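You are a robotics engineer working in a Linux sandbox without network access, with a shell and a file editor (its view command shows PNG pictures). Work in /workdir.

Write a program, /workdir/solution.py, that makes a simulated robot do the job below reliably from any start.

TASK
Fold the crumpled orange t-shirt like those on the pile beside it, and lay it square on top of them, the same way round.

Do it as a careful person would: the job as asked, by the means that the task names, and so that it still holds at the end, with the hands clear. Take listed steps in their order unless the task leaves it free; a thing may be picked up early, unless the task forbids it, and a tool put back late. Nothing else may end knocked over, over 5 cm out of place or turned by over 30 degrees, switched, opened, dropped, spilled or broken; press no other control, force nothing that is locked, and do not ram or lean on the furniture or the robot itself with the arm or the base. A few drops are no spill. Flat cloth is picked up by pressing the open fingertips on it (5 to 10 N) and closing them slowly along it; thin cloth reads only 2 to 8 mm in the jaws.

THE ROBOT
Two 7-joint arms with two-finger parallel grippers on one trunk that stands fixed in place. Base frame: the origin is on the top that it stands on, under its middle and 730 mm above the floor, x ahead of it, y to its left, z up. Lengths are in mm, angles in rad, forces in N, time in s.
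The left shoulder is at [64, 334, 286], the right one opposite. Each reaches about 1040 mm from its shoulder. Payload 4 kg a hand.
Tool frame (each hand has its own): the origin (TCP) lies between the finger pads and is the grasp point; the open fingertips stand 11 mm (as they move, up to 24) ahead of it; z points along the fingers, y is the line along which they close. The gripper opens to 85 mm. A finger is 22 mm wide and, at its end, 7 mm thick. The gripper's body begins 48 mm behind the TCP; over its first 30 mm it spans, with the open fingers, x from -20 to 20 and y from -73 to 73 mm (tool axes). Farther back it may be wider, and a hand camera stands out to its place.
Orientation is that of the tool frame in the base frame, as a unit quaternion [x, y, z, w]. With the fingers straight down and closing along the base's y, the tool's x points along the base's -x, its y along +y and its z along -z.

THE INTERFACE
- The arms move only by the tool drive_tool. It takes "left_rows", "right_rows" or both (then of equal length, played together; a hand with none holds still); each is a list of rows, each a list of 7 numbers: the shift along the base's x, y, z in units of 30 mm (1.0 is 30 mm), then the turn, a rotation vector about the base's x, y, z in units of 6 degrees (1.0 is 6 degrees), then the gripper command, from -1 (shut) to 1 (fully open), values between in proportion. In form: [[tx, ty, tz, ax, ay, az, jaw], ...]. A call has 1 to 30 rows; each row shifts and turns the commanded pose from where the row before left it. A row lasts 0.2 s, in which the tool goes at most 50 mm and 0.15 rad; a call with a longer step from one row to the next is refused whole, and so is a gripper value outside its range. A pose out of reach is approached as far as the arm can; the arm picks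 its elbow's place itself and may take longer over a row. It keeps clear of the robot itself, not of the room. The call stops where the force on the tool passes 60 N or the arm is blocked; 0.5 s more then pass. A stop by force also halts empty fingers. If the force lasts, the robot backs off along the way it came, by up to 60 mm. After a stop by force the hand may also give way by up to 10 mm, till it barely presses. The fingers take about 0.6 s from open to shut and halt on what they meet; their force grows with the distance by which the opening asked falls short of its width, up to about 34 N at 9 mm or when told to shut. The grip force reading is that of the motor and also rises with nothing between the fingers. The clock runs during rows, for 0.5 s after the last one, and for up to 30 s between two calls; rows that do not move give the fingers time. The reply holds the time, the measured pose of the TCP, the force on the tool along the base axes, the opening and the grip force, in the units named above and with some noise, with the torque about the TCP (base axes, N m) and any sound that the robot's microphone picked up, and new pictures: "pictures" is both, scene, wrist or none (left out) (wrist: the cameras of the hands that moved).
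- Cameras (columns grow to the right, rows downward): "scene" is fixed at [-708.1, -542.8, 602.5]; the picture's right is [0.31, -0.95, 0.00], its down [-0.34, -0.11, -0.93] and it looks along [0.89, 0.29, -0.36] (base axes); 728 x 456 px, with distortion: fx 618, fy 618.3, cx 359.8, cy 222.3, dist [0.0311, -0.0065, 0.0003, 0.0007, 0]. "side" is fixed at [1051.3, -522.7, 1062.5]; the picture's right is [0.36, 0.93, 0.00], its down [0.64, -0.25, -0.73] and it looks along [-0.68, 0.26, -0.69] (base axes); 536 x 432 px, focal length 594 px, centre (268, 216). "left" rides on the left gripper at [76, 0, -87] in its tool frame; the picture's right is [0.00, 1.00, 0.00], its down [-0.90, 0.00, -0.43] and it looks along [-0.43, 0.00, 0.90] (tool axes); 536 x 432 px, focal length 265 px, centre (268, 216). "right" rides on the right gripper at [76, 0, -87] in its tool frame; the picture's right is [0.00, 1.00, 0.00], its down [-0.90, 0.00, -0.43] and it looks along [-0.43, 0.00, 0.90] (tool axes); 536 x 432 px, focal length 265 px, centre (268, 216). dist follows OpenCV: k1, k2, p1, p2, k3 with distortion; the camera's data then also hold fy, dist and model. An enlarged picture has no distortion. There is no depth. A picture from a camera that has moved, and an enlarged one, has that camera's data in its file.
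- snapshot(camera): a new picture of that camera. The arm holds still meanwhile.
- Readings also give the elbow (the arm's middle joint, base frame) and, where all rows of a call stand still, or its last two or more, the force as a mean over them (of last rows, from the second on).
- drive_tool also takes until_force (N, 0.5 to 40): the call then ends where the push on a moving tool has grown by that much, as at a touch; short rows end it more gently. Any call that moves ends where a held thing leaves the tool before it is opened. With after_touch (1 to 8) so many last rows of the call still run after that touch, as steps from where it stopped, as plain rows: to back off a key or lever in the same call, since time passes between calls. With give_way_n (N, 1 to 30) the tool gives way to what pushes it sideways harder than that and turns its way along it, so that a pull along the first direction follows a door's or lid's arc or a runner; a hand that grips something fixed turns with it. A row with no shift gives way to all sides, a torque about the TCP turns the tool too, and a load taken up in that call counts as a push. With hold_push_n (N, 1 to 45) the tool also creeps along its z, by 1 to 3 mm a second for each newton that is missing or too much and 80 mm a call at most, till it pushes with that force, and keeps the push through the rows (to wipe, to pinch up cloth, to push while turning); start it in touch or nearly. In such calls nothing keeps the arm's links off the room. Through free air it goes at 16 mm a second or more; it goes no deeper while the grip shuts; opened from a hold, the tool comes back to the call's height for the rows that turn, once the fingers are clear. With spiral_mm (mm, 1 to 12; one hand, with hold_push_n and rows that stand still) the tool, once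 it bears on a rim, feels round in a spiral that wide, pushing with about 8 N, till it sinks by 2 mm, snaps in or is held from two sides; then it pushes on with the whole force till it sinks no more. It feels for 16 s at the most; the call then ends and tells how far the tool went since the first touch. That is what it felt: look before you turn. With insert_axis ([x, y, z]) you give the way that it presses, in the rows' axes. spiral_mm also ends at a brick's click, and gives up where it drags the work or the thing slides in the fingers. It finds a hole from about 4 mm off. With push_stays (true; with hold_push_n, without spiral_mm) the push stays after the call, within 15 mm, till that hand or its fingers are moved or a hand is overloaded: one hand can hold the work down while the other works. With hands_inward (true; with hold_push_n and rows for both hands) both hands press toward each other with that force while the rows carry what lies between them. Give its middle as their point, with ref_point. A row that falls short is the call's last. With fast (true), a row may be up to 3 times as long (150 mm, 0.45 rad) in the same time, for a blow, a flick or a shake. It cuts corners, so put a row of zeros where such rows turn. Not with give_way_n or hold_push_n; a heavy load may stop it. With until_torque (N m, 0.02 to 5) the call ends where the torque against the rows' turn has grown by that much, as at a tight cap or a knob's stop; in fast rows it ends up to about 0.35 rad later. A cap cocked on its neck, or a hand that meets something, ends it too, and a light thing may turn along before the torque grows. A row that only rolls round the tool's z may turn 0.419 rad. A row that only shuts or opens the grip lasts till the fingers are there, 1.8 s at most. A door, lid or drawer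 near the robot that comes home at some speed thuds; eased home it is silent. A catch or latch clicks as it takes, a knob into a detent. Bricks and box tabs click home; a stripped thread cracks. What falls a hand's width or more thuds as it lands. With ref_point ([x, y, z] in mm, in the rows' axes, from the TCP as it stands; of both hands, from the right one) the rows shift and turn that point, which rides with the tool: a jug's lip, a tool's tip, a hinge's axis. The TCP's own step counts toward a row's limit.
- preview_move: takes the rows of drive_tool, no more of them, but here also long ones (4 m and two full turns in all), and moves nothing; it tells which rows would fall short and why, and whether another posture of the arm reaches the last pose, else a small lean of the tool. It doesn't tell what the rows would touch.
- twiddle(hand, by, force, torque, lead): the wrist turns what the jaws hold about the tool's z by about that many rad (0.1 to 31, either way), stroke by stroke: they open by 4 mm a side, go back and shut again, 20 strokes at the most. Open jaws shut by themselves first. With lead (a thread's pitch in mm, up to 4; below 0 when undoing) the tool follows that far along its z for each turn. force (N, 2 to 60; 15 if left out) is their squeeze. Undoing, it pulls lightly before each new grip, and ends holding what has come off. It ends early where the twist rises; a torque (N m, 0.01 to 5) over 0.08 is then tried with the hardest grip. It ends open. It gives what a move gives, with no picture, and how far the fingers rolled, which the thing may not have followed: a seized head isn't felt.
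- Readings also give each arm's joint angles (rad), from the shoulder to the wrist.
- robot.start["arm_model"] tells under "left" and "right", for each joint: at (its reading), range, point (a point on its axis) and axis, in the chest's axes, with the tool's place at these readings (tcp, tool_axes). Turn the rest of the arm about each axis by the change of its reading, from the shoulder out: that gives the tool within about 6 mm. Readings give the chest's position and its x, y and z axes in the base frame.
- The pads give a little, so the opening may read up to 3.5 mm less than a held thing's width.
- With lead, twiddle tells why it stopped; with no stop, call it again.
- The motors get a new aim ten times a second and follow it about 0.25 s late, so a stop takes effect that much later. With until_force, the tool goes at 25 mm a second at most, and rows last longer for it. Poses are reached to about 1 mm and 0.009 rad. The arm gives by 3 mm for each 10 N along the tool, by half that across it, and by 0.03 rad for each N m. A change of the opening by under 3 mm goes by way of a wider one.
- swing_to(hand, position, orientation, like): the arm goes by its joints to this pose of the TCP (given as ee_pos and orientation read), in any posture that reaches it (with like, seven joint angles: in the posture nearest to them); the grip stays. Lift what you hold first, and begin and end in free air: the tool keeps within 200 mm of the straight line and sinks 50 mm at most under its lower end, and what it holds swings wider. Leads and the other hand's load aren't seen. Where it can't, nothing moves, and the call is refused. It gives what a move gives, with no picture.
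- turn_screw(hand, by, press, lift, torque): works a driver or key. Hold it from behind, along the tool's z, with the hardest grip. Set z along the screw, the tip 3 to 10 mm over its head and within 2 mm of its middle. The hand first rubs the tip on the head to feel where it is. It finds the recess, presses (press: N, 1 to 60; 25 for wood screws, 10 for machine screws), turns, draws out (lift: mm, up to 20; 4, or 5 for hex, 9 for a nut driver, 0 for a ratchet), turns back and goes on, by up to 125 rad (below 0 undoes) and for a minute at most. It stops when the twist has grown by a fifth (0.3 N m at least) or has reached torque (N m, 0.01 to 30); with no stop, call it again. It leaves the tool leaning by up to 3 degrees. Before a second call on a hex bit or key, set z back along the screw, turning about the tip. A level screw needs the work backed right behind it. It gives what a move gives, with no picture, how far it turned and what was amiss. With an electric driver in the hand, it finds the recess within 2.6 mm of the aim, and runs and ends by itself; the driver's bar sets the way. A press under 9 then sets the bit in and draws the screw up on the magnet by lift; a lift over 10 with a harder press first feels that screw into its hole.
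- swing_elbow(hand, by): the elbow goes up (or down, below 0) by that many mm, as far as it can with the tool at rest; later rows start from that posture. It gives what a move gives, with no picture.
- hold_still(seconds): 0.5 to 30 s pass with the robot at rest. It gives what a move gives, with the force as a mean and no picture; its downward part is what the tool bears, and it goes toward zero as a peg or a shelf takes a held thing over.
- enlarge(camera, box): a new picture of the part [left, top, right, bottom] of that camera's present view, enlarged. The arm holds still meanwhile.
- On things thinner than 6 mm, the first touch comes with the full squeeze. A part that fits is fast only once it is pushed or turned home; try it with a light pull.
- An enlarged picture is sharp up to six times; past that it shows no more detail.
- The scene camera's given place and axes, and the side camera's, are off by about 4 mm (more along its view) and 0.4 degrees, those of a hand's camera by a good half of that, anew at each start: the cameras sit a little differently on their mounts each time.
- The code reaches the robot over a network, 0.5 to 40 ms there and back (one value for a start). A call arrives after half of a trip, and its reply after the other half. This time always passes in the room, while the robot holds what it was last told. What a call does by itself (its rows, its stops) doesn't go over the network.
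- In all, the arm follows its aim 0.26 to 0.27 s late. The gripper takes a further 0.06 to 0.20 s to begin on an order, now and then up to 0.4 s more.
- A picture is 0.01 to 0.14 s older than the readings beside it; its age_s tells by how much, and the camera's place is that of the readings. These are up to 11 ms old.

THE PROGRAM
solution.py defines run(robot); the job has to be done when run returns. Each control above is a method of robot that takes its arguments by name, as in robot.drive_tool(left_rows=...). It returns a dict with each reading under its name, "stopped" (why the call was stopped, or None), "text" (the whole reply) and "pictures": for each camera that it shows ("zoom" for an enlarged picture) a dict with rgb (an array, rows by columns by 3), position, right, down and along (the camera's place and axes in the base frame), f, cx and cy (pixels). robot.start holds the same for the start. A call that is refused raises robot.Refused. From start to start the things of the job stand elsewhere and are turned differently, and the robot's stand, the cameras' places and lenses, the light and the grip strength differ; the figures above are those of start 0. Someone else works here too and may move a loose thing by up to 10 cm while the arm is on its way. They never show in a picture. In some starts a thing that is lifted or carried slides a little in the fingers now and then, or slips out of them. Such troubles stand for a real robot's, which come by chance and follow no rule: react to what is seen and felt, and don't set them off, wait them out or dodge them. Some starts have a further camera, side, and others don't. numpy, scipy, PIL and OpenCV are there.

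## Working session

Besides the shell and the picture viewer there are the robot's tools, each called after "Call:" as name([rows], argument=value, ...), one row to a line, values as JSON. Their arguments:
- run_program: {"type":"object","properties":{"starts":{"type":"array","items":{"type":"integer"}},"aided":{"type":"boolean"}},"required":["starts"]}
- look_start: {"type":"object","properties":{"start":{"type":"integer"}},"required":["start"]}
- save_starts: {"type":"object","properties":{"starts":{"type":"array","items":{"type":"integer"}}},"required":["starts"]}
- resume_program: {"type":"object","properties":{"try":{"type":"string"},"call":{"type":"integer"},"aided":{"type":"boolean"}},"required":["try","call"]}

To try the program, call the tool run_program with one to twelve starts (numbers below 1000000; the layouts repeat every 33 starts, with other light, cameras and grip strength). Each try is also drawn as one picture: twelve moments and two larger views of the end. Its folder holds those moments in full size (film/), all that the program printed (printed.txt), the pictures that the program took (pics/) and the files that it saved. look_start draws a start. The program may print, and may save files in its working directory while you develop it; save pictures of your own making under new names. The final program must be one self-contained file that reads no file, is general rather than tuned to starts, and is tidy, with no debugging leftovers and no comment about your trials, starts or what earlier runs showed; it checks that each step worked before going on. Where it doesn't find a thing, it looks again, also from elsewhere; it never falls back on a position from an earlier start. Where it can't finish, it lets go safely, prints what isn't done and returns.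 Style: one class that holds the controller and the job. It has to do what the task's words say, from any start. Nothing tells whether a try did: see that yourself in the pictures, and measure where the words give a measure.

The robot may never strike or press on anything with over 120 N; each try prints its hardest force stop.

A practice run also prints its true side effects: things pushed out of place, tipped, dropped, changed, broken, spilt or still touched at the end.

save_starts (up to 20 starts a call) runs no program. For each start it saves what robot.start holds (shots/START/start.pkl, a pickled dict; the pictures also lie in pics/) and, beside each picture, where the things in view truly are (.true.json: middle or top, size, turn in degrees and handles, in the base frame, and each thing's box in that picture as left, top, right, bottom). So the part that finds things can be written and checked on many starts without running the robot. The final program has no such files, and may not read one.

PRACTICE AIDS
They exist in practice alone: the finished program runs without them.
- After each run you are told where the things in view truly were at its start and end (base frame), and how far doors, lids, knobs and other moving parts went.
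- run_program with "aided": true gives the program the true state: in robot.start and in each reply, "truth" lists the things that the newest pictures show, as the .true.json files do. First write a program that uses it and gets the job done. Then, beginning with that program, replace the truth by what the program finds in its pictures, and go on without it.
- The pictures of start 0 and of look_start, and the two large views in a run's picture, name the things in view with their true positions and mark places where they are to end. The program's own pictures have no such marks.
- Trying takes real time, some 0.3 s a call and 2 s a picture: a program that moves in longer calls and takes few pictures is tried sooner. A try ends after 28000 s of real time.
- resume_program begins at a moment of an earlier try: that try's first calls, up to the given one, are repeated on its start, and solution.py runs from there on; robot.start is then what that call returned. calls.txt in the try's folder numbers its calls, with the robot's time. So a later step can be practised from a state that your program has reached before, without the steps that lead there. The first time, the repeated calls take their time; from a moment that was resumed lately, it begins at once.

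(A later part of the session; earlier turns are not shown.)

View /workdir/dev/o.png

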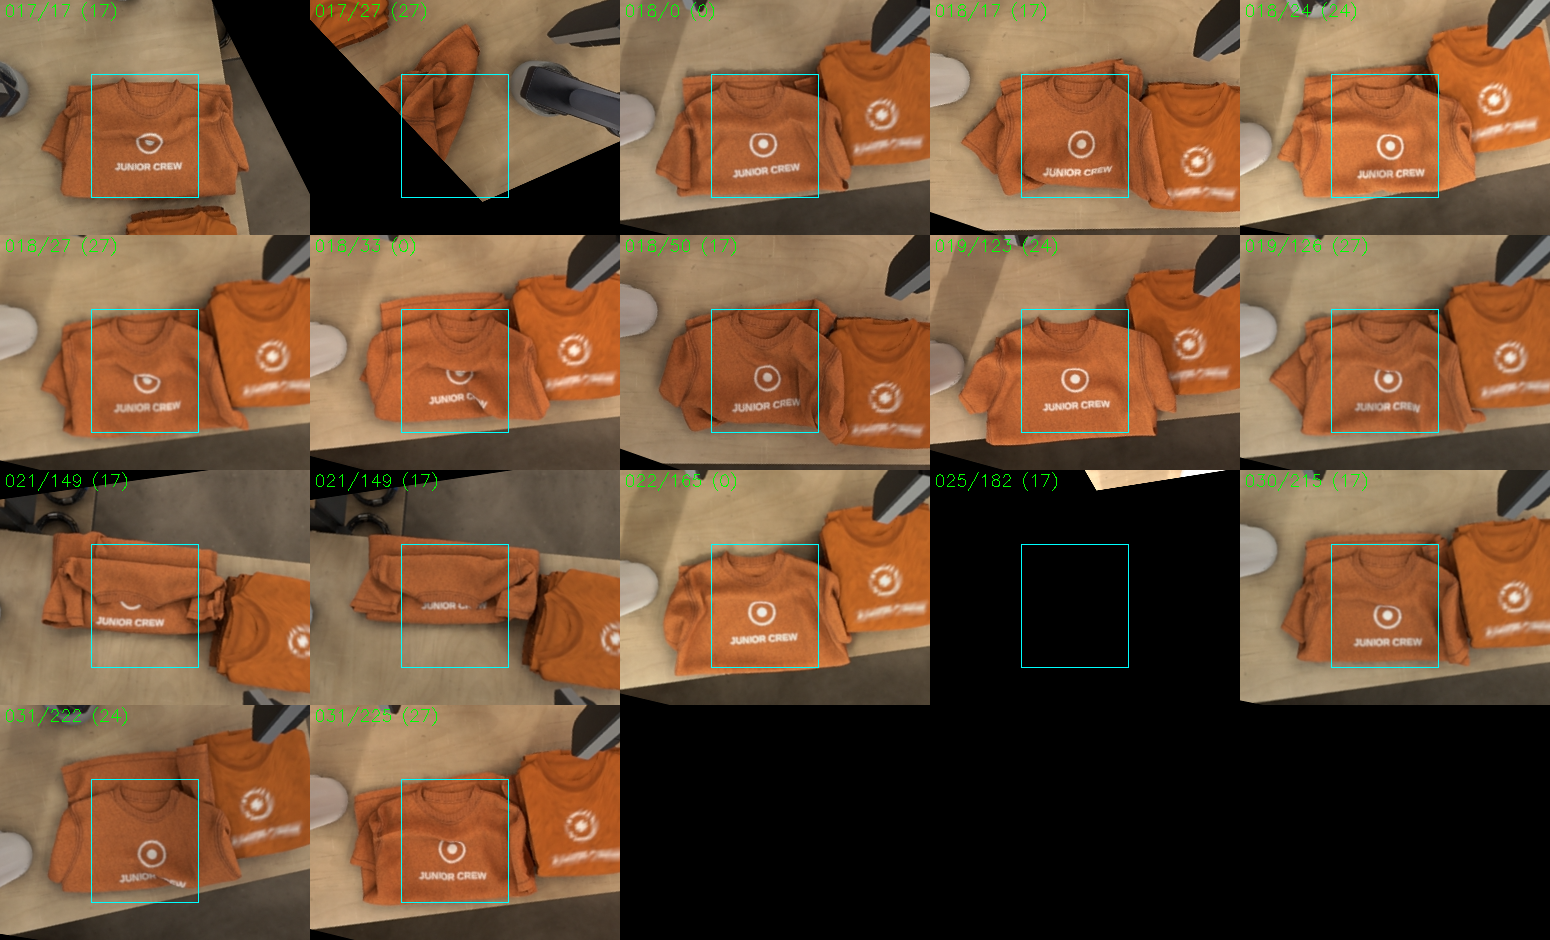

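```bash
cd /workdir; ls; ls runs | tail -15; wc -l src/*; cmp solution.py runs/031_start403/solution.py && echo same
```

```text
dev
fin.sh
mk.sh
old
pics
runs
shots
solution.py
src
start0
030_start215
030_start216
030_start370
031_start217
031_start218
031_start219
031_start220
031_start221
031_start222
031_start223
031_start224
031_start225
031_start232
031_start234
031_start403
  329 src/a_geom.py
  230 src/b_sight.py
  138 src/c_motion.py
  499 src/d_job.py
  111 src/dev_log.py
 1307 total
same
```

```bash
cd /workdir; cat src/d_job*
```

```text
    # ---- gripping ----

    def pinch(self, grips, opening, others=None):
        """Make sure from above that the cloth is still there, press the open fingertips on it, close them slowly and lift."""
        self.look({hand: grip + 70 * UP for hand, grip in grips.items()}, others)
        if not self.failures:
            self.check_unmoved(grips)
        empty, on_pile = list(grips), any(grip[2] > self.pile_top for grip in grips.values())
        for _ in range(3):
            self.jaw.update(dict.fromkeys(empty, opening))
            for height in (55, 35, 12, 0):
                self.step({hand: grip + height * UP for hand, grip in grips.items()})
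            if on_pile:
                self.send()
            for share in np.linspace(0, 1, 9):
                self.jaw.update(dict.fromkeys(empty, opening * (1 - share)))
                self.step({hand: grips[hand] - share * UP + 0.005 * np.cos(8 * np.pi * share) * TWIST for hand in empty})
            if on_pile:
                self.send(grips, hold_push_n=8)
            else:
                self.send()
            for share in (0.06, 0.2, 0.5, 1):
                self.step({hand: grip + share * TEST_LIFT * UP for hand, grip in grips.items()})
            try:
                self.send()
            except RuntimeError:
                self.take_bearings()
                if all(map(self.holds, grips)):
                    raise
            empty, opening = [hand for hand in grips if not self.holds(hand)], opening + 8
            if not empty:
                return
            self.jaw.update(dict.fromkeys(empty, opening))
            self.queue({hand: np.array([self.pose[hand], grip + TEST_LIFT * UP]) for hand, grip in grips.items()})
        self.release(grips)
        self.send()
        raise RuntimeError("the fingers do not get hold of the cloth")

    def holds(self, hand):
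        return self.jaw[hand] == 0 and self.reply[hand + "_width"] > 1.2

    def check_hold(self, *hands):
        if not all(map(self.holds, hands)):
            raise RuntimeError("the cloth slipped out of the fingers")

    def release(self, hands, opening=24.0):
        """Open the fingers and draw the hands back along them."""
        self.step()
        self.jaw.update(dict.fromkeys(hands, opening))
        self.step()
        self.step()
        back = {hand: [*-60 * tool_axes(self.pose[hand])[2], 0, 0, 0] for hand in hands}
        self.queue({hand: np.array([self.pose[hand], self.pose[hand] + back[hand]]) for hand in hands}, 31.0, 0)

    def drape(self, ways, pace, outcome):
        """Carry the cloth to its site, lay it down leg by leg and let go. A site on the pile moves with the pile."""
        self.state = "loose"
        self.queue({hand: way[:TRANSIT + 1] for hand, way in ways.items()}, 65.0, 2)
        self.send(pictures="wrist")
        self.check_hold(*ways)
        self.state, self.pictures = outcome, [self.sorted_out(hand) for hand in HANDS]
        self.straighten()
        shift = self.follow_pile()
        if outcome == "laid" and shift.any():
            self.shift(HANDS, (*shift, 0))
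            ways, self.shirt = {hand: way + [*shift, 0, 0, 0, 0] for hand, way in ways.items()}, self.shirt + shift
        ways = self.over_pile(ways)
        for first in range(TRANSIT, len(ways["left"]) - 1, LEG):
            self.queue({hand: way[first:first + LEG + 1] for hand, way in ways.items()}, pace)
            if len(self.rows["left"]) > 10:
                self.send()
                self.straighten()
        self.release(HANDS)
        self.send()

    # ---- looking ----

    def look(self, poses, others=None):
        """Take the open hands to these poses and keep their pictures, with the robot itself masked out."""
        self.jaw.update(dict.fromkeys(poses, 85.0))
        self.travel({**(others or {}), **poses})
        self.send(pictures="wrist")
        self.pictures = [self.sorted_out(hand) for hand in poses]
        self.straighten()
        return self.pictures

    def sorted_out(self, hand):
        picture = dict(self.reply["pictures"][hand])
        other = arm_shape(OTHER[hand], self.pose[OTHER[hand]])[0]
        robot = own_fingers(picture) | hidden(picture, other, ARM_RADII + 5)
        return {**picture, "materials": materials(picture) * ~robot[..., None], "light": tints(picture)[..., 2].copy()}

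    def look_at(self, point, hand=None, **view):
        hand = hand or handier(point)
        return self.look({hand: vantage(hand, point, **view)}, {OTHER[hand]: self.aside(OTHER[hand])})

    def inside(self, points):
        """How far points lie inside the table's edge."""
        return sample(self.table + 1000, self.area, points) - 1000

    def off_pile(self, points):
        return beyond(points, self.pile, PACKET)

    def lowest(self, points):
        """How low a hand may let go of the cloth, for the pile's sake."""
        return self.pile_top + RELEASE_HEIGHT - 2 * np.maximum(self.off_pile(points) - 35, 0)

    def shirt_map(self, centre, reach, z=6.0):
        """Cells round a place at height z, the shirt on them, a field (1 on it, -1 off it, 0 unknown) and its print."""
        cells = grid(centre, reach)
        cloth, bare, printed = cloth_map(self.pictures, cells, z)
        if z < self.pile_top:
            for picture, height in itertools.product(self.pictures, np.linspace(z, self.pile_top, 3)):
                eye = np.asarray(picture["position"])
                cloth &= self.off_pile(cells + (eye[:2] - cells) * (height - z) / (eye[2] - z)) > 14
        inside = self.inside(cells)
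        cloth = biggest(cloth & (inside > -60), inside > 0)
        field = cloth * 1.0 - (bare & (inside > 0))
        self.known = cells, field, z
        return cells, cloth, field, printed

    def check_unmoved(self, grips):
        cells, field, z = self.known
        for grip in grips.values():
            near = length(cells - grip[:2]) < 60
            orange, wood, _ = np.any([layers(picture, cells[near][None], z) for picture in self.pictures], 0)[:, 0]
            agreement = (orange * 1.0 - wood) * field[near]
            if (agreement < 0).sum() > 0.3 * max((agreement != 0).sum(), 300):
                raise RuntimeError("the shirt has been moved")

    def follow_pile(self):
        """Where the last pictures show bare wood in the pile's place, find the pile anew. Tell how far it has gone."""
        cells = grid(self.pile[:2], 300)
        cloth, bare, _ = cloth_map(self.pictures, cells, self.pile_top - 8)
        if bare[np.abs(self.off_pile(cells) + 20) < 10].mean() < 0.12:
            return np.zeros(2)
        frame, _ = fit_outline(cells, cloth * 1.0 - bare, OUTLINE, self.pile[2] + np.array([-0.1, 0, 0.1]))
        shift, self.pile = frame[:2] - self.pile[:2], np.array([*frame[:2], self.pile[2]])
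        return shift

    def see_pile(self, place):
        """Look at the print on the pile from two sides, which tells its frame and its height. Tell whether it is there."""
        hand, cells, sightings = handier(place), grid(place, 260), []
        for views, side in enumerate((-80, 80, 0)):
            picture, = self.look_at(place + side * heading(azimuth(hand, place) + np.pi / 2), hand, z=330.0, ahead=80.0)
            cloth, _, printed = cloth_map([picture], cells, self.pile_top)
            frame, match = find_print(cells, printed)
            off = beyond(cells, frame, PACKET)
            if match > 0.25 and cloth[off < -10].mean() > 0.8 and cloth[np.abs(off - 45) < 15].mean() < 0.5:
                sightings.append((picture["position"], [*placed([WORDS], frame)[0], self.pile_top]))
            if len(sightings) == 2:
                break
            if len(sightings) < views:
                return False
        *words, top = crossing(*np.swapaxes(sightings, 0, 1))
        self.pile_top += 0.6 * (top - self.pile_top)
        self.pile = np.array([*placed([-WORDS], (*words, frame[2]))[0], frame[2]])
        return True

    def survey(self):
        """Find the table, the pile and the shirt, looking in more directions until all are seen."""
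        seen, cells = [], grid((300, 0), 900, 5.0)
        for hand in HANDS:
            self.swing(hand, outlook(hand, -0.45 * np.sign(SHOULDER[hand][1]), 260.0, 0.5, 500.0))
        for turn, radius, lean in ((-0.45, 260.0, 0.5), (0.45, 300.0, 0.6), (1.2, 240.0, 0.3), (-1.55, 160.0, 0.22)):
            seen += self.look({hand: outlook(hand, turn * np.sign(SHOULDER[hand][1]), radius, lean, 500.0) for hand in HANDS})
            self.table = depth_inside(table_map(seen, self.area), 5.0)
            cloth, _, printed = cloth_map(seen, cells, 30.0)
            labels, count = ndimage.label(ndimage.binary_opening(cloth & (self.inside(cells) > -150), iterations=5))
            heaps = sorted((labels == label for label in range(1, count + 1)), key=lambda heap: -heap.sum())[:3]
            heaps = [heap for heap in heaps if heap.sum() > 500]
            if len(heaps) > 1 and turn != -0.45 and not self.failures:
                break
        for heap in sorted(heaps, key=lambda heap: -(printed & heap).sum()):
            if self.see_pile(cells[heap].mean(0)):
                break
        else:
            raise RuntimeError("the pile is not to be seen")
        self.pictures = seen = seen + self.pictures
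        cells, cloth, _, _ = self.shirt_map((300, 0), 900, 15.0)
        if (self.inside(cells[cloth]) > 0).sum() < 1500:
            raise RuntimeError("the shirt is not to be seen")
        self.shirt = cells[cloth].mean(0)
        seen += self.look_at(self.shirt, ahead=60.0)
        self.table = depth_inside(table_map(seen, self.area, (self.off_pile(self.area) < 15) | cloth[::2, ::2], 120.0), 5.0)
        self.plan()

    # ---- planning ----

    def slack(self, poses):
        """The arms' margins, also to the pile and to whatever may stand beside the table, away from the pile."""
        found = [margins(poses)]
        for hand, pose in poses.items() if self.pile is not None else ():
            centres, radii = arm_shape(hand, pose)[0][..., 4:, :], ARM_RADII[4:]
            xy, above = centres[..., :2], centres[..., 2] - radii
            inside, off = self.inside(xy) - radii, self.off_pile(xy) - radii
            beside = np.minimum(np.maximum(inside + 40, above - 220), np.maximum(inside + 130, above - 430))
            found += [np.maximum(beside, np.minimum(280 - off, above)), np.maximum(off, 3 * (above - self.pile_top - 8))]
        return joined(found)

    def strain(self, frames, moment):
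        """What it costs the arms to be at this moment in each of the frames; a z of 0 stands for a pinch."""
        poses, aims, costs = {}, {}, 0
        for hand, (across, along, z, turn, tilt) in moment.items():
            xy, tipped = np.moveaxis(placed([(across, along), np.add((across, along), tilt)], frames), 1, 0)
            yaw = facing(hand, xy, frames[:, 2] + turn, 2.6)
            costs += lack(xy[:, :1], min(80, self.pile[0] - 200) if z else 80)
            if z:
                poses[hand] = posed(hand, xy, np.maximum(z, self.lowest(xy)), yaw)
                costs += 1500 * length(poses[hand][:, 4:]) ** 2
                poses[hand][:, 4:] += tipped - xy
            else:
                aims[hand] = xy, yaw
        grips = pinch_poses(aims)
        return costs + sum(6000 * length(grip[:, 4:]) ** 2 for grip in grips.values()) + lack(self.slack({**poses, **grips}), 40)

    def site(self, cloth, overhang, stages, near):
        """The cost and the best frame for a step with these moments, if possible near another frame.

        cloth: the points that the shirt covers, each of which may pass the edge of the free table by its overhang.
        """
        trunk = trunk_distance(np.dstack([self.area, np.full(self.table.shape, 50)]))
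        free = np.minimum.reduce([self.table, np.maximum(self.off_pile(self.area) - 15, -30), 2 * trunk]) + 1000

        def best_of(frames):
            room = sample(free, self.area, placed(cloth, frames)) - 1000
            costs = (80 * lack(room + overhang, 0) + 2 * (np.maximum(20 - room, 0) ** 2).sum(-1)) / len(cloth)
            turn = np.abs(wrap(frames[:, 2] - near[2]))
            costs += 400 * turn ** 2 + 6000 * np.maximum(turn - 1.3, 0) ** 2 + 0.004 * length(frames[:, :2] - near[:2]) ** 2
            for moment, count in zip(stages, itertools.chain((4000, 1500), itertools.repeat(700))):
                keep = np.argsort(costs)[:count]
                frames, costs = frames[keep], costs[keep] + self.strain(frames[keep], moment)
            return costs.min(), frames[np.argmin(costs)]

        origins = self.area[::7, ::7][(self.table[::7, ::7] > -10) & (self.area[::7, ::7, 0] > 40) & (length(self.area[::7, ::7]) < 750)]
        cost, frame = best_of(np.array([(*xy, angle) for xy in origins for angle in np.arange(-np.pi, np.pi, 0.2)]))
        for step in (12.0, 4.0):
            cost, frame = best_of(frame + np.array(list(itertools.product(range(-3, 4), repeat=3))) * step * [1, 1, 0.005])
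        return cost, frame

    def plan(self):
        """Choose where on the table each step takes place, from the last one back to the first."""
        def last_cost(option):
            return sum(self.strain(self.pile[None], moment)[0] for moment in moments(*option, SIDE_STEPS[[0, 1, -1]] + self.pile_top * np.array([0, 1, 0])))

        pinch = [(0, 0, 0)]
        lasts = sorted(itertools.product(ORDERS, map(side_holds, SIDES)), key=last_cost)[:2]
        cloth = covering(HALVED)
        overhangs = [np.interp(cloth[:, 0] * np.sign(holds[0, 0]), (-215, -130, -95, 135, 215), (28, 24, -15, -15, 40)) for _, holds in lasts]
        for hands in ORDERS:
            stages = moments(hands, SHOULDER_HOLDS, HALVING_STEPS[[-1, 2, 0]], np.pi / 2)
            sites = [self.site(cloth, overhang, moments(*last, pinch) + stages, self.pile) for last, overhang in zip(lasts, overhangs)]
            self.halvings[hands] = min(((cost + last_cost(last), frame) for (cost, frame), last in zip(sites, lasts)), key=lambda site: site[0])

        cloth = covering(np.vstack([(175, -290), (250, -9), SHOULDERS[1:]]))
        overhang = np.minimum(60, 0.7 * length(cloth - np.clip(cloth, SHOULDER_HOLDS[1], SHOULDER_HOLDS[0])) - 45)
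        trail, level = covering(TRAIL), (0, 0)
        for hem, top in ORDERS:
            sites = []
            for hands, (later, halving) in self.halvings.items():
                stages = moments(hands, SHOULDER_HOLDS, pinch, np.pi / 2) + moments((hem, top), DIAGONAL_HOLDS, blend(*DIAGONAL_STEPS, (1, 0, 0.5)))
                cost, frame = self.site(cloth, overhang, stages, halving)
                sites.append((later + cost, frame))
            cost, diagonal = min(sites, key=lambda site: site[0])
            ends = placed(DIAGONAL_HOLDS, diagonal)
            stages = [{hem: (-25, 50, 0, 0, level), top: (*TRAIL_END, 0, level)}, {hem: (25, 50, 0, 0, level)}, {top: (*TRAIL_START, 0, level)}]
            more, frame = self.site(trail, 0.15 * trail[:, 1] - 40, stages, np.array([*ends[0], bearing(ends[1] - ends[0])]))
            self.openings[top] = cost + more, frame, diagonal

    def over_pile(self, ways):
        return {hand: way + np.maximum(self.lowest(way[:, :2]) - way[:, 2], 0)[:, None] * UP for hand, way in ways.items()}

    def smoothed(self, ways):
        """The ways of a carry, with the hands' lean and the course of the transit eased."""
        steps = np.arange(len(ways["left"]))
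        leans = np.eye(12).reshape(12, 2, 1, 6)[[4, 5, 10, 11]] * NUDGE * np.ones((len(steps), 1))
        shifts = np.eye(2, 6)[:, None, None] * np.sin(np.pi * np.minimum(steps / TRANSIT, 1))[:, None] * np.ones((2, 1, 1))
        return eased(self.over_pile(ways), np.concatenate([leans, shifts]), lambda tried: lack(self.slack(tried), 30), np.arange(0.5, 6))

    def leant(self, ways):
        """The ways of a carry, with each hand in turn leaning as far as it takes to reach round the robot's own parts."""
        found, leans = {}, np.pad(grid((0, 0), 1.4, 0.2), ((0, 0), (0, 0), (4, 0)))
        for hand in 2 * list(ways):
            poses = {**{other: way[:, None, None] for other, way in found.items()}, hand: ways[hand][:, None, None] + leans}
            course = cheapest(lack(self.slack(poses), 30) + 300 * length(leans) ** 2 + 1e5 * np.maximum(length(poses[hand][..., 4:]) - 1.3, 0))
            found[hand] = ways[hand].copy()
            found[hand][1:, 4:] += 0.2 * ndimage.gaussian_filter1d(course, 1.5, axis=0)[1:]
        return found

    def carry_cost(self, ways):
        slack = self.slack(ways)
        strains = [500 * (way[:, 4:] ** 2).mean() + 20 * ((way[:, 3] - azimuth(hand, way)) ** 2).mean() for hand, way in ways.items()]
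        return lack(slack, 30).mean() + sum(strains)

    # ---- the job ----

    def trail_yaw(self, top):
        """The yaw with which a hand lays the trail; it is undone by TRAIL_TWIST on the way to the diagonal."""
        _, trail, diagonal = self.openings[top]
        hem, tip = placed(DIAGONAL_HOLDS, diagonal)
        return grip_yaw(top, trail[:2], trail[2] + TRAIL_TWIST, tip, wrap(bearing(tip - hem) - trail[2]) - TRAIL_TWIST)

    def pick_up(self, cells, cloth, printed, sleeves):
        """Take the shirt by a sleeve or a corner that is known, else by the tip that sticks out most, away from the print.

        sleeves: the side and the frame of those that lie flat, the best first.
        One that lies the other way up than the diagonal needs it is taken with half a turn of the hand.
        """
        points, level, twist = cells[cloth & (self.off_pile(cells) > 30)], 0.0, -TRAIL_TWIST
        for side, frame in sleeves[:1]:
            self.corner, twist = placed(SLEEVE[3:4] * (side, 1), frame)[0], twist + np.pi * (side > 0)
        if len(points) < 200:
            hold, outward, level = self.pile[:2], self.pile[2], self.pile_top + 12
        else:
            middle = blend(self.shirt, np.vstack([self.shirt, cells[printed]]).mean(0), 0.3)
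            away = length(points - middle) + 3 * np.minimum(self.inside(points) - 10, 0)
            if self.corner is not None:
                away -= 3 * np.maximum(length(points - self.corner) - 40, 0)
            hold, outward = tip_hold(cells[cloth], points[np.argmax(away)], 16.0)

        def grip(hand, place=hold):
            yaw = outward + twist + self.trail_yaw(hand) - self.openings[hand][1][2]
            return pinch_pose(hand, place, azimuth(hand, hold) + np.clip(wrap(yaw - azimuth(hand, hold)), -2.75, 2.75), level)

        top = min(HANDS, key=lambda hand: self.openings[hand][0] + 10 * lack(self.slack({hand: grip(hand)}), 25) + 6000 * length(grip(hand)[4:]) ** 2)
        places = np.vstack([hold, cells[ndimage.binary_erosion(cloth, iterations=3) & (length(cells - hold) < 50)]])
        place = places[np.argmin(length(places - hold) + 4 * np.maximum(5 - clearance({top: grip(top, places)}), 0))]
        self.corner = None
        self.pinch({top: grip(top, place)}, 40.0, {OTHER[top]: self.aside(OTHER[top])})

    def put_down(self, hand):
        """Let the shirt hang free from one hand and lay it down in a line, so that its lowest corner can be taken next."""
        stages = [{hand: (*place, 0, (0, 0))} for place in (REST_END, (0, 60, 0), REST_START)]
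        here, (_, site) = self.pose[hand][:3], self.site(covering(TRAIL), -50, stages, self.openings[hand][1])
        start, end = placed([REST_START[:2], REST_END[:2]], site)
        self.travel({OTHER[hand]: self.aside(OTHER[hand])})
        self.follow(hand, [[*blend(here[:2], start, 0.3), max(here[2], 450)], [*start, REST_START[2]]], azimuth(hand, start), 65.0, 2)
        self.shirt, self.corner, self.state = (start + end) / 2, start, "trailed"
        self.send()
        self.follow(hand, [[*end, REST_END[2]]], azimuth(hand, end))
        self.release([hand], 40.0)
        self.send()

    def spread(self, top):
        """Let the shirt hang from one hand, trail it, take its lowest corner too and lay it down stretched between both."""
        hem, (_, trail, diagonal), yaw = OTHER[top], self.openings[top], self.trail_yaw(top)
        here, (start, end) = self.pose[top][:3], placed([TRAIL_START[:2], TRAIL_END[:2]], trail)
        centre = self.shirt if here[2] < 150 else here[:2]
        self.follow(top, [[*blend(here[:2], centre, 0.6), max(220, here[2])], [*blend(centre, start, 0.4), max(480, here[2])],
                          [*start, TRAIL_START[2]]], yaw, 80.0, 2)
        self.shirt, self.state = start, "loose"
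        self.send()
        self.check_hold(top)
        self.step()
        self.follow(top, [[*end, TRAIL_END[2]]], yaw)
        self.look({hem: vantage(hem, placed([(0, 60)], trail)[0], 280.0, 70.0)})
        self.check_hold(top)

        cells, cloth, _, _ = self.shirt_map(placed([(0, 100)], trail)[0], 260)
        points = cells[cloth]
        along = local(points, trail)[:, 1]
        if (along < 170).sum() < 100:
            self.put_down(top)
            return
        hold, outward = tip_hold(points[along < along.min() + 150], points[np.argmin(along)], 32.0)
        keys = bar_keys(diagonal, DIAGONAL_HOLDS, DIAGONAL_STEPS, 34 + 0.85 * max(along.min() - 45, 0))
        angle, ends = keys[0][3], placed(DIAGONAL_HOLDS, diagonal)
        turn = wrap(angle - outward - np.pi)
        hem_yaw = grip_yaw(hem, hold, outward, ends[0], turn)
        self.pinch({hem: pinch_pose(hem, hold, hem_yaw)}, 38.0)
        turns = {hem: hem_yaw + turn - angle, top: yaw - TRAIL_TWIST - angle + wrap(angle - trail[2])}
        self.shirt, self.corner = placed([(0, 30)], diagonal)[0], ends[0]
        self.drape(self.smoothed(bar_ways({hem: self.pose[hem], top: self.pose[top]}, keys[:1], keys[1:], turns)), 48.0, "loose")

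    def refold(self, options, steps, level, turn, opening, outcome):
        """Pinch two holds with the hands turned so far from their line, lift the shirt and lay it down by the steps.

        options: the hands, the places where they pinch, which holds of the shirt those are, the frame to lay it in, its cost.
        """
        tries = []
        for (hands, places, holds, frame, cost), flips in itertools.product(options, itertools.product((0, np.pi), repeat=2)):
            keys, angle = bar_keys(frame, holds, steps, 5.0), bearing(places[1] - places[0])
            grips = pinch_poses({hand: (place, facing(hand, place, angle + flip + turn, np.pi))
                                 for hand, place, flip in zip(hands, places, flips)}, level)
            rise = [*blend(places.mean(0), self.shirt, 0.6), keys[0][2] - 20, angle, keys[0][4], 0]
            ways = bar_ways({hand: grip + TEST_LIFT * UP for hand, grip in grips.items()}, [rise, keys[0]], keys[1:])
            crossed = max(grips["right"][1] - grips["left"][1], 0)
            tries.append((0.2 * (cost + lack(self.slack(grips), 25) + 2 * crossed), self.over_pile(ways), grips, frame))
        for prepare in (dict, self.leant):
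            ranked = [(cost + 0.05 * self.carry_cost(ways := prepare(plain)), ways, grips, frame) for cost, plain, grips, frame in tries]
            best = [(cost, self.smoothed(abreast(ways)), grips, frame) for cost, ways, grips, frame in sorted(ranked, key=lambda tried: tried[0])[:3]]
            _, ways, grips, frame = min(best, key=lambda tried: tried[0] + self.carry_cost(tried[1]))
            if clearance(ways).min() > -10:
                break
        self.pinch(grips, opening)
        self.shirt, self.corner = frame[:2], None
        self.drape(ways, 30.0, outcome)

    def halve(self, frame):
        """Lift the shirt by its shoulders and lay it to and fro, so that its lower half ends under its chest."""
        places = placed(SHOULDER_HOLDS, frame)
        options = [(hands, places, SHOULDER_HOLDS, site, cost) for hands, (cost, site) in self.halvings.items()]
        self.refold(options, HALVING_STEPS, 0.0, np.pi / 2, 38.0, "halved")

    def lay_on_pile(self, frame, level):
        """Lift the halved shirt by one side's fold and lay it to and fro on the pile, so that both sides end underneath.

        Where it lies on the pile already, it is taken farther in, to keep the fingers off the pile's edge.
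        Where it rides up on the pile, it looks narrower than it is.
        """
        inset, self.lays = 20.0 * bool(level), self.lays + 1
        shrink = 0 if level else np.interp(self.off_pile(frame[:2]), (135, 180), (18, 0))
        fold, collar = np.mean([extent(self.halved, across) for across in (-60, 60)], 0)
        goal = np.array([*placed([(0, 8 - (fold + collar) / 2)], self.pile)[0], self.pile[2]])
        options = []
        for hands, side in itertools.product(ORDERS, SIDES):
            holds = SIDE_HOLDS + [(-inset, extent(self.halved, side * 90)[0] + PACKET[1] + inset / 2), (-inset, 0)]
            options.append((hands, placed(side_holds(side, holds - (shrink, 0)), frame), side_holds(side, holds), goal, 0))
        steps = SIDE_STEPS + (0, self.pile_top, 0) + np.outer([1, 0.7, 0.3, 0, 0], (inset, -inset, 0))
        self.refold(options, steps, level, 0.0, 44.0, "laid")

    def lies_square(self, frame, points):
        """Whether the packet is square on the pile; each new try is judged a little more leniently."""
        errors = self.off_pile(points).max() / 34, abs(local(frame[:2], self.pile)[0]) / 30, abs(wrap(frame[2] - self.pile[2])) / 0.17
        return max(errors) < 0.8 + 0.2 * self.lays

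    def advance(self):
        """See how the shirt lies and take the step that comes next. Tell whether the job is done."""
        for hand in filter(self.holds, HANDS):
            self.spread(hand)
            return False
        if not self.openings:
            self.survey()
        else:
            self.look_at(self.shirt, **({"z": 330.0, "ahead": 60.0} if self.off_pile(self.shirt) < 0 else {}))
        level = self.pile_top + 12 if self.off_pile(self.shirt) < 0 else 0.0
        cells, cloth, field, printed = self.shirt_map(self.shirt, 380, level + 6)
        points = cells[cloth]
        only_pile = self.state != "laid" and (self.off_pile(points) > 30).sum() < 200
        if only_pile or (self.inside(points) > 0).sum() < 1500:
            self.openings = {}
            raise RuntimeError("the shirt is not where it was")
        self.shirt = points[np.argmin(length(points - points.mean(0)))]
        printed &= ndimage.binary_dilation(cloth, iterations=8)
        frame, match = find_print(cells, printed)
        if self.state == "laid" and match > 0.25 and self.off_pile(points).max() < 70:
            if self.lies_square(frame, points):
                return True
            self.lay_on_pile(frame, level)
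        elif self.state == "halved" and match > 0.25 and is_halved(cells, field, frame):
            self.halved = local(points, frame)
            self.lay_on_pile(frame, level)
        else:
            frame, score = fit_outline(cells, field, SHOULDERS, TURNS)
            face = 1 if (length(cells[printed] - frame[:2]) < 130).sum() > 40 else -1
            lies_open = self.state != "trailed" and not level and score > LIES_OPEN
            if lies_open and face > 0:
                self.halve(frame)
            else:
                sleeves = flat_sleeve(cells, field, -face) + [(1, frame)] * int(lies_open) + flat_sleeve(cells, field, face)
                self.pick_up(cells, cloth, printed, sleeves)
        return False

    def recover(self, keep):
        """After a step has failed, leave the shirt in one hand at most, or put it down, and take the free hands aside."""
        self.call("hold_still", seconds=0.5)
        self.take_bearings()
        aloft = [hand for hand in HANDS if self.holds(hand) and self.pose[hand][2] > self.pile_top + 90]
        keepers = sorted(aloft, key=lambda hand: self.openings[hand][0])[:1]
        for hand in sorted(HANDS, key=lambda hand: (hand in keepers, -self.pose[hand][2])):
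            if hand in keepers and keep:
                break
            try:
                if hand in keepers:
                    self.put_down(hand)
                self.release([hand], 40.0)
                self.travel({hand: self.aside(hand)})
                self.send()
            except (RuntimeError, self.robot.Refused):
                self.take_bearings()
                self.call("drive_tool", **{hand + "_rows": [[0, 0, 0, 0, 0, 0, 0]]})
                self.take_bearings()
                self.swing(hand, self.aside(hand))
        self.straighten()

    def run(self):
        for _ in range(MOST_STEPS):
            try:
                if self.advance():
                    return
                self.failures = 0
            except (RuntimeError, ValueError, self.robot.Refused) as trouble:
                print("Going on from a new look:", trouble)
                self.failures += 1
                if self.failures == MOST_FAILURES:
                    break
                self.recover(keep=self.failures == 1)
        self.recover(keep=False)
        print("Not done: the shirt does not lie folded and square on the pile.")
```

```bash
cd /workdir; cat src/a_geom.py | head -150; cat fin.sh mk.sh
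```

```text
"""Spread a crumpled t-shirt, fold it like those on the pile and lay it on top of them."""
import contextlib
import itertools

import cv2
import numpy as np
from scipy import ndimage, optimize
from scipy.spatial.transform import Rotation

# A hand's pose is [x, y, z, yaw, lean x, lean y]: with no lean the fingers point down, the tool's x
# (the camera's side) points along yaw, and the lean tips the fingers that many rad toward x and y.
HANDS = ("left", "right")
ORDERS, SIDES = (HANDS, HANDS[::-1]), (1, -1)
OTHER = {"left": "right", "right": "left"}
SHOULDER = {"left": np.array([60.0, 330.0, 286.0]), "right": np.array([60.0, -330.0, 286.0])}
UPPER_ARM, FOREARM, HAND_LENGTH, FINGERTIP = 421.0, 314.0, 310.0, 22.0
PINCH_HEIGHT, RELEASE_HEIGHT, TEST_LIFT, CAMERA_PITCH = 21.0, 33.0, 55.0, 0.445
UP, TWIST = np.eye(6)[2:4]
# The fixed parts of the robot as capsules (end, end, radius): mast, head, mast plate, arm columns.
TRUNK = [((0, 0, 90), (-160, 0, 800), 24), ((-120, -70, 850), (-120, 70, 850), 75), ((-80, 0, 60), (50, 0, 60), 50),
         ((60, 330, 0), (60, 330, 280), 60), ((60, -330, 0), (60, -330, 280), 60)]
ARM_RADII = np.array([50, 55, 45, 45, 50, 48, 48, 45, 36, 36, 28, 22], float)
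NUDGE = np.array([1, 1, 1, 1 / 150, 1 / 250, 1 / 250])
# The way of two hands that carry the cloth has so many steps to its site, and so many in each leg there.
TRANSIT, LEG = 24, 10


def wrap(angle):
    return (angle + np.pi) % (2 * np.pi) - np.pi


def heading(angle):
    return np.stack([np.cos(angle), np.sin(angle)], -1)


def bearing(vector):
    return np.arctan2(vector[..., 1], vector[..., 0])


def length(vector):
    return np.sqrt((vector * vector).sum(-1))


def blend(a, b, share):
    """Points between a and b, one row for each share."""
    return np.asarray(a, float) + np.multiply.outer(share, np.asarray(b, float) - a)


def placed(points, frame):
    """Points (across, along) of a frame [x, y, angle], whose 'along' points toward its angle."""
    points, frame = np.asarray(points, float), np.asarray(frame, float)[..., None, :]
    return frame[..., :2] + points[..., :1] * heading(frame[..., 2] - np.pi / 2) + points[..., 1:] * heading(frame[..., 2])


def local(points, frame):
    """The inverse of placed, for one frame."""
    return (np.asarray(points, float) - frame[:2]) @ heading(frame[2] - np.array([np.pi / 2, 0])).T


def lack(margin, wanted):
    """A cost that grows with what the margins lack."""
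    return (np.maximum(wanted - margin, 0) ** 2 + 10 * np.maximum(wanted - 30 - margin, 0) ** 2).sum(-1)


def tool_axes(pose):
    yaw, lx, ly = pose[..., 3], pose[..., 4], pose[..., 5]
    lean = np.hypot(lx, ly)
    sine, versine = np.sinc(lean / np.pi), -0.5 * np.sinc(lean / (2 * np.pi)) ** 2
    share = np.cos(yaw) * lx + np.sin(yaw) * ly
    x = np.stack([np.cos(yaw) + share * versine * lx, np.sin(yaw) + share * versine * ly, share * sine], -1)
    z = np.stack([lx * sine, ly * sine, -np.cos(lean)], -1)
    return x, np.cross(z, x), z


def rotation(pose):
    return Rotation.from_matrix(np.stack(tool_axes(pose), -1))


def azimuth(hand, point):
    """The direction of a point from the arm's column; the cut lies on the arm's outer rear side."""
    side = np.sign(SHOULDER[hand][1])
    return wrap(bearing(point[..., :2] - SHOULDER[hand][:2]) + 0.6 * side) - 0.6 * side


def elbow_angles(out, up):
    """For a wrist so far out and up from the shoulder: its distance and the two links' elevations."""
    span = np.hypot(out, up)
    d = np.clip(span, 120.0, UPPER_ARM + FOREARM - 0.1)
    rise = np.arctan2(up, out)
    upper = rise + np.arccos((UPPER_ARM ** 2 + d * d - FOREARM ** 2) / (2 * UPPER_ARM * d))
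    fore = rise - np.arccos((FOREARM ** 2 + d * d - UPPER_ARM ** 2) / (2 * FOREARM * d))
    return span, upper, fore


def lean_table():
    """The least outward lean with which the hand reaches each (radius, height), on a 20 mm grid."""
    radius, height, lean = np.meshgrid(np.arange(0, 1100, 20.0), np.arange(0, 1000, 20.0),
                                       np.linspace(-0.7, 1.7, 97), indexing="ij")
    out = radius - HAND_LENGTH * np.sin(lean)
    span, upper, fore = elbow_angles(out, height + HAND_LENGTH * np.cos(lean) - SHOULDER["left"][2])
    slack = np.minimum.reduce([690 - span, span - 280, 300 * (1.86 - np.abs(fore + np.pi / 2 - lean)), out - 90, 100 * (1.75 - upper)])
    best = np.argmax(np.minimum(slack, 0) - np.abs(lean), -1)
    return ndimage.gaussian_filter(lean[0, 0][best], 0.8, mode="nearest")


LEAN_TABLE = lean_table()


def reach_lean(hand, point):
    radius = length(point[..., :2] - SHOULDER[hand][:2])
    lean = ndimage.map_coordinates(LEAN_TABLE, [radius.ravel() / 20, point[..., 2].ravel() / 20], order=1, mode="nearest")
    return lean.reshape(radius.shape)[..., None] * heading(azimuth(hand, point))


def posed(hand, xy, z, yaw=None):
    """The pose at a place that leans no more than it has to; without a yaw the camera faces outward."""
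    xy = np.asarray(xy, float)
    point = np.concatenate([xy, np.broadcast_to(z, xy.shape[:-1])[..., None]], -1)
    yaw = azimuth(hand, point) if yaw is None else np.broadcast_to(yaw, xy.shape[:-1])
    return np.concatenate([point, np.asarray(yaw)[..., None], reach_lean(hand, point)], -1)


def facing(hand, xy, yaw, limit=np.pi / 2):
    """A yaw, or its opposite where it would twist the wrist beyond the limit."""
    outward = azimuth(hand, np.asarray(xy, float))
    twist = wrap(yaw - outward)
    return outward + twist - np.pi * np.sign(twist) * (np.abs(twist) > limit)


def grip_yaw(hand, xy, yaw, later, turn):
    """A yaw or its opposite, whichever suits the wrist both here and, after a turn, at a later place."""
    middle = (azimuth(hand, xy) + azimuth(hand, later) - turn) / 2
    return middle + wrap(2 * (yaw - middle)) / 2


def pinch_pose(hand, xy, yaw, top=0.0, partner=None):
    """The pose with both fingertips pressed on a level surface, so the hand may lean only along its yaw.

    It gives way to a partner whose wrist leans toward it, or whose camera would meet its own.
    """
    pose = posed(hand, xy, top + PINCH_HEIGHT, yaw)
    ahead = heading(pose[..., 3])
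    share = (pose[..., 4:] * ahead).sum(-1)
    lean = length(pose[..., 4:]) ** 2 * share / (share ** 2 + 1e-3)
    if partner is not None:
        apart = heading(bearing(pose - partner))
        outward, toward = (apart * ahead).sum(-1), (apart * heading(partner[..., 3])).sum(-1)
        crowded = np.maximum(1.25 - length((pose - partner)[..., :2]) / 190, 0) * (toward - outward > 1.8)
        lean += np.minimum((partner[..., 4:] * apart).sum(-1) + 0.05 - crowded, 0) * outward
    lean = np.clip(lean, -0.5, 0.5)[..., None]
#!/bin/sh
cd /workdir
cat src/a_geom.py src/b_sight.py src/c_motion.py src/d_job.py > solution.py
printf '\n\ndef run(robot):\n    ShirtFolder(robot).run()\n' >> solution.py
python3 -m pyflakes solution.py 2>/dev/null; python3 -c "import ast;ast.parse(open('solution.py').read())"; wc solution.py
#!/bin/sh
# mk.sh eN [starts...]: the starts get variants 0, 1, ... in this order
cd /workdir; e=$1; shift
cat src/a_geom.py src/b_sight.py src/c_motion.py src/d_job.py src/dev_log.py dev/$e.py > solution.py
python3 - "$@" <<'PY'
import sys,pickle
keys=[[*map(float,(s:=pickle.load(open(f'shots/{n}/start.pkl','rb')))['left_ee_pos']),*map(float,s['right_ee_pos'])] for n in sys.argv[1:]]
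t=open('solution.py').read(); open('solution.py','w').write(t.replace('@KEYS@',repr(keys)))
PY
```

```bash
cd /workdir; cat runs/031_start222/printed.txt | head -40; sed -n 1,140p runs/031_start222/calls.txt | cut -c1-150; ls dev
```

```text
Going on from a new look: stopped in row 8 (right hand): the force on the tool passed its limit at 60 N (the readings are from after the stop); the commanded pose is now the measured one
Not done: the shirt does not lie folded and square on the pile.
1 7.8 s swing_to
2 16.0 s swing_to
3 17.4 s drive_tool
4 19.4 s drive_tool
5 21.2 s swing_elbow
6 22.9 s swing_elbow
7 25.2 s drive_tool
8 26.5 s drive_tool
9 30.8 s drive_tool
10 34.9 s swing_to
11 41.1 s drive_tool
12 45.0 s swing_to
13 48.1 s drive_tool
14 49.5 s drive_tool
15 52.5 s drive_tool
16 55.5 s drive_tool
17 58.3 s drive_tool
18 60.5 s drive_tool
19 63.7 s drive_tool
20 65.8 s drive_tool
21 70.3 s drive_tool
22 72.3 s swing_elbow
23 76.3 s drive_tool
24 79.0 s drive_tool
25 81.8 s swing_to
26 86.0 s drive_tool
27 89.2 s drive_tool
28 90.7 s drive_tool
29 95.9 s drive_tool
30 97.8 s swing_elbow
31 102.0 s drive_tool
32 105.0 s drive_tool
33 106.6 s swing_elbow
34 108.5 s drive_tool
35 112.7 s drive_tool
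36 116.2 s drive_tool
37 120.1 s swing_to
38 123.3 s drive_tool
39 125.4 s drive_tool
40 129.2 s drive_tool
41 130.6 s drive_tool
42 134.3 s drive_tool
43 135.7 s drive_tool
44 138.5 s drive_tool
45 141.4 s drive_tool
46 144.2 s drive_tool
47 147.2 s drive_tool
48 150.5 s drive_tool
49 155.8 s drive_tool
50 159.0 s drive_tool
51 162.6 s drive_tool
52 166.5 s drive_tool
53 168.6 s drive_tool
54 171.6 s drive_tool
55 174.3 s drive_tool
56 177.2 s drive_tool
57 179.2 s drive_tool
58 183.0 s drive_tool
59 184.4 s drive_tool
60 188.8 s drive_tool
61 190.6 s swing_elbow
62 194.6 s drive_tool
63 197.6 s drive_tool
64 200.9 s drive_tool
65 202.9 s swing_elbow
66 206.1 s drive_tool
67 207.4 s drive_tool
68 210.6 s drive_tool
69 214.2 s drive_tool
70 217.7 s drive_tool
71 221.4 s drive_tool
72 224.1 s drive_tool
73 229.4 s drive_tool
74 232.6 s drive_tool
75 236.2 s drive_tool
76 240.2 s drive_tool
77 242.3 s drive_tool
78 245.3 s drive_tool
79 248.0 s drive_tool
80 250.9 s drive_tool
81 252.6 s drive_tool
82 255.8 s drive_tool
83 257.2 s drive_tool
84 261.7 s drive_tool
85 262.9 s swing_elbow
86 267.0 s drive_tool
87 269.8 s drive_tool
88 274.1 s drive_tool
89 276.9 s swing_to
90 280.0 s drive_tool
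91 282.1 s drive_tool
92 285.6 s drive_tool
93 289.2 s drive_tool
94 292.1 s drive_tool
95 293.6 s drive_tool
96 296.8 s drive_tool
97 298.1 s drive_tool
98 303.2 s drive_tool
99 305.3 s swing_elbow
100 309.1 s drive_tool
101 311.6 s drive_tool
102 314.8 s swing_to
103 319.1 s drive_tool
104 322.2 s drive_tool
105 324.4 s drive_tool
106 327.8 s drive_tool
107 331.3 s drive_tool
108 334.2 s drive_tool
109 335.9 s drive_tool
110 339.1 s drive_tool
111 340.5 s drive_tool
112 344.9 s drive_tool
113 346.1 s swing_elbow
114 350.3 s drive_tool
115 353.1 s drive_tool
116 356.5 s swing_to
117 359.9 s drive_tool
118 363.0 s swing_to
119 366.2 s drive_tool
120 368.3 s drive_tool
121 371.4 s drive_tool
122 374.9 s drive_tool
123 378.4 s drive_tool
124 382.2 s drive_tool
125 385.5 s drive_tool
126 390.2 s drive_tool
127 393.4 s drive_tool
128 397.1 s drive_tool
129 401.0 s drive_tool
130 403.2 s drive_tool
131 406.0 s drive_tool
132 409.0 s drive_tool
133 411.7 s drive_tool
134 414.7 s drive_tool
135 418.0 s drive_tool
136 423.3 s drive_tool
137 426.5 s drive_tool
138 430.1 s drive_tool
139 434.1 s drive_tool
140 436.2 s drive_tool
bias.py
chain.py
e1.py
e10.py
e11.py
e12.py
e13.py
e14.py
e15.py
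e16.py
e17.py
e2.py
e3.py
e4.py
e5.py
e6.py
e7.py
e8.py
e9.py
ed.py
end.py
ex.py
f7.py
f7b.py
geo.py
gf.py
hd.py
hd2.py
hs.py
hv.py
lay.py
lg.py
lib0.py
m.py
mock.py
mont.py
mos.py
o.png
o1.png
o2.png
pin.py
pl.py
plans.py
pole.py
pp.py
pt.py
q.py
raw.py
render.py
ri.py
rm.py
sc.py
scene0.png
scene1.png
scene2.png
seq.py
sh.py
side0.png
side1.png
side2.png
sidev.py
sol007.py
sol010.py
st.py
sv.py
t1.py
t10.py
t11.py
t2.py
t3.py
t4.py
t5.py
t6.py
t7.py
t8.py
t9.py
tm.py
tp.py
tr.py
v1.py
vis.py
wt.py
x.sh
x1.py
x2.py
```

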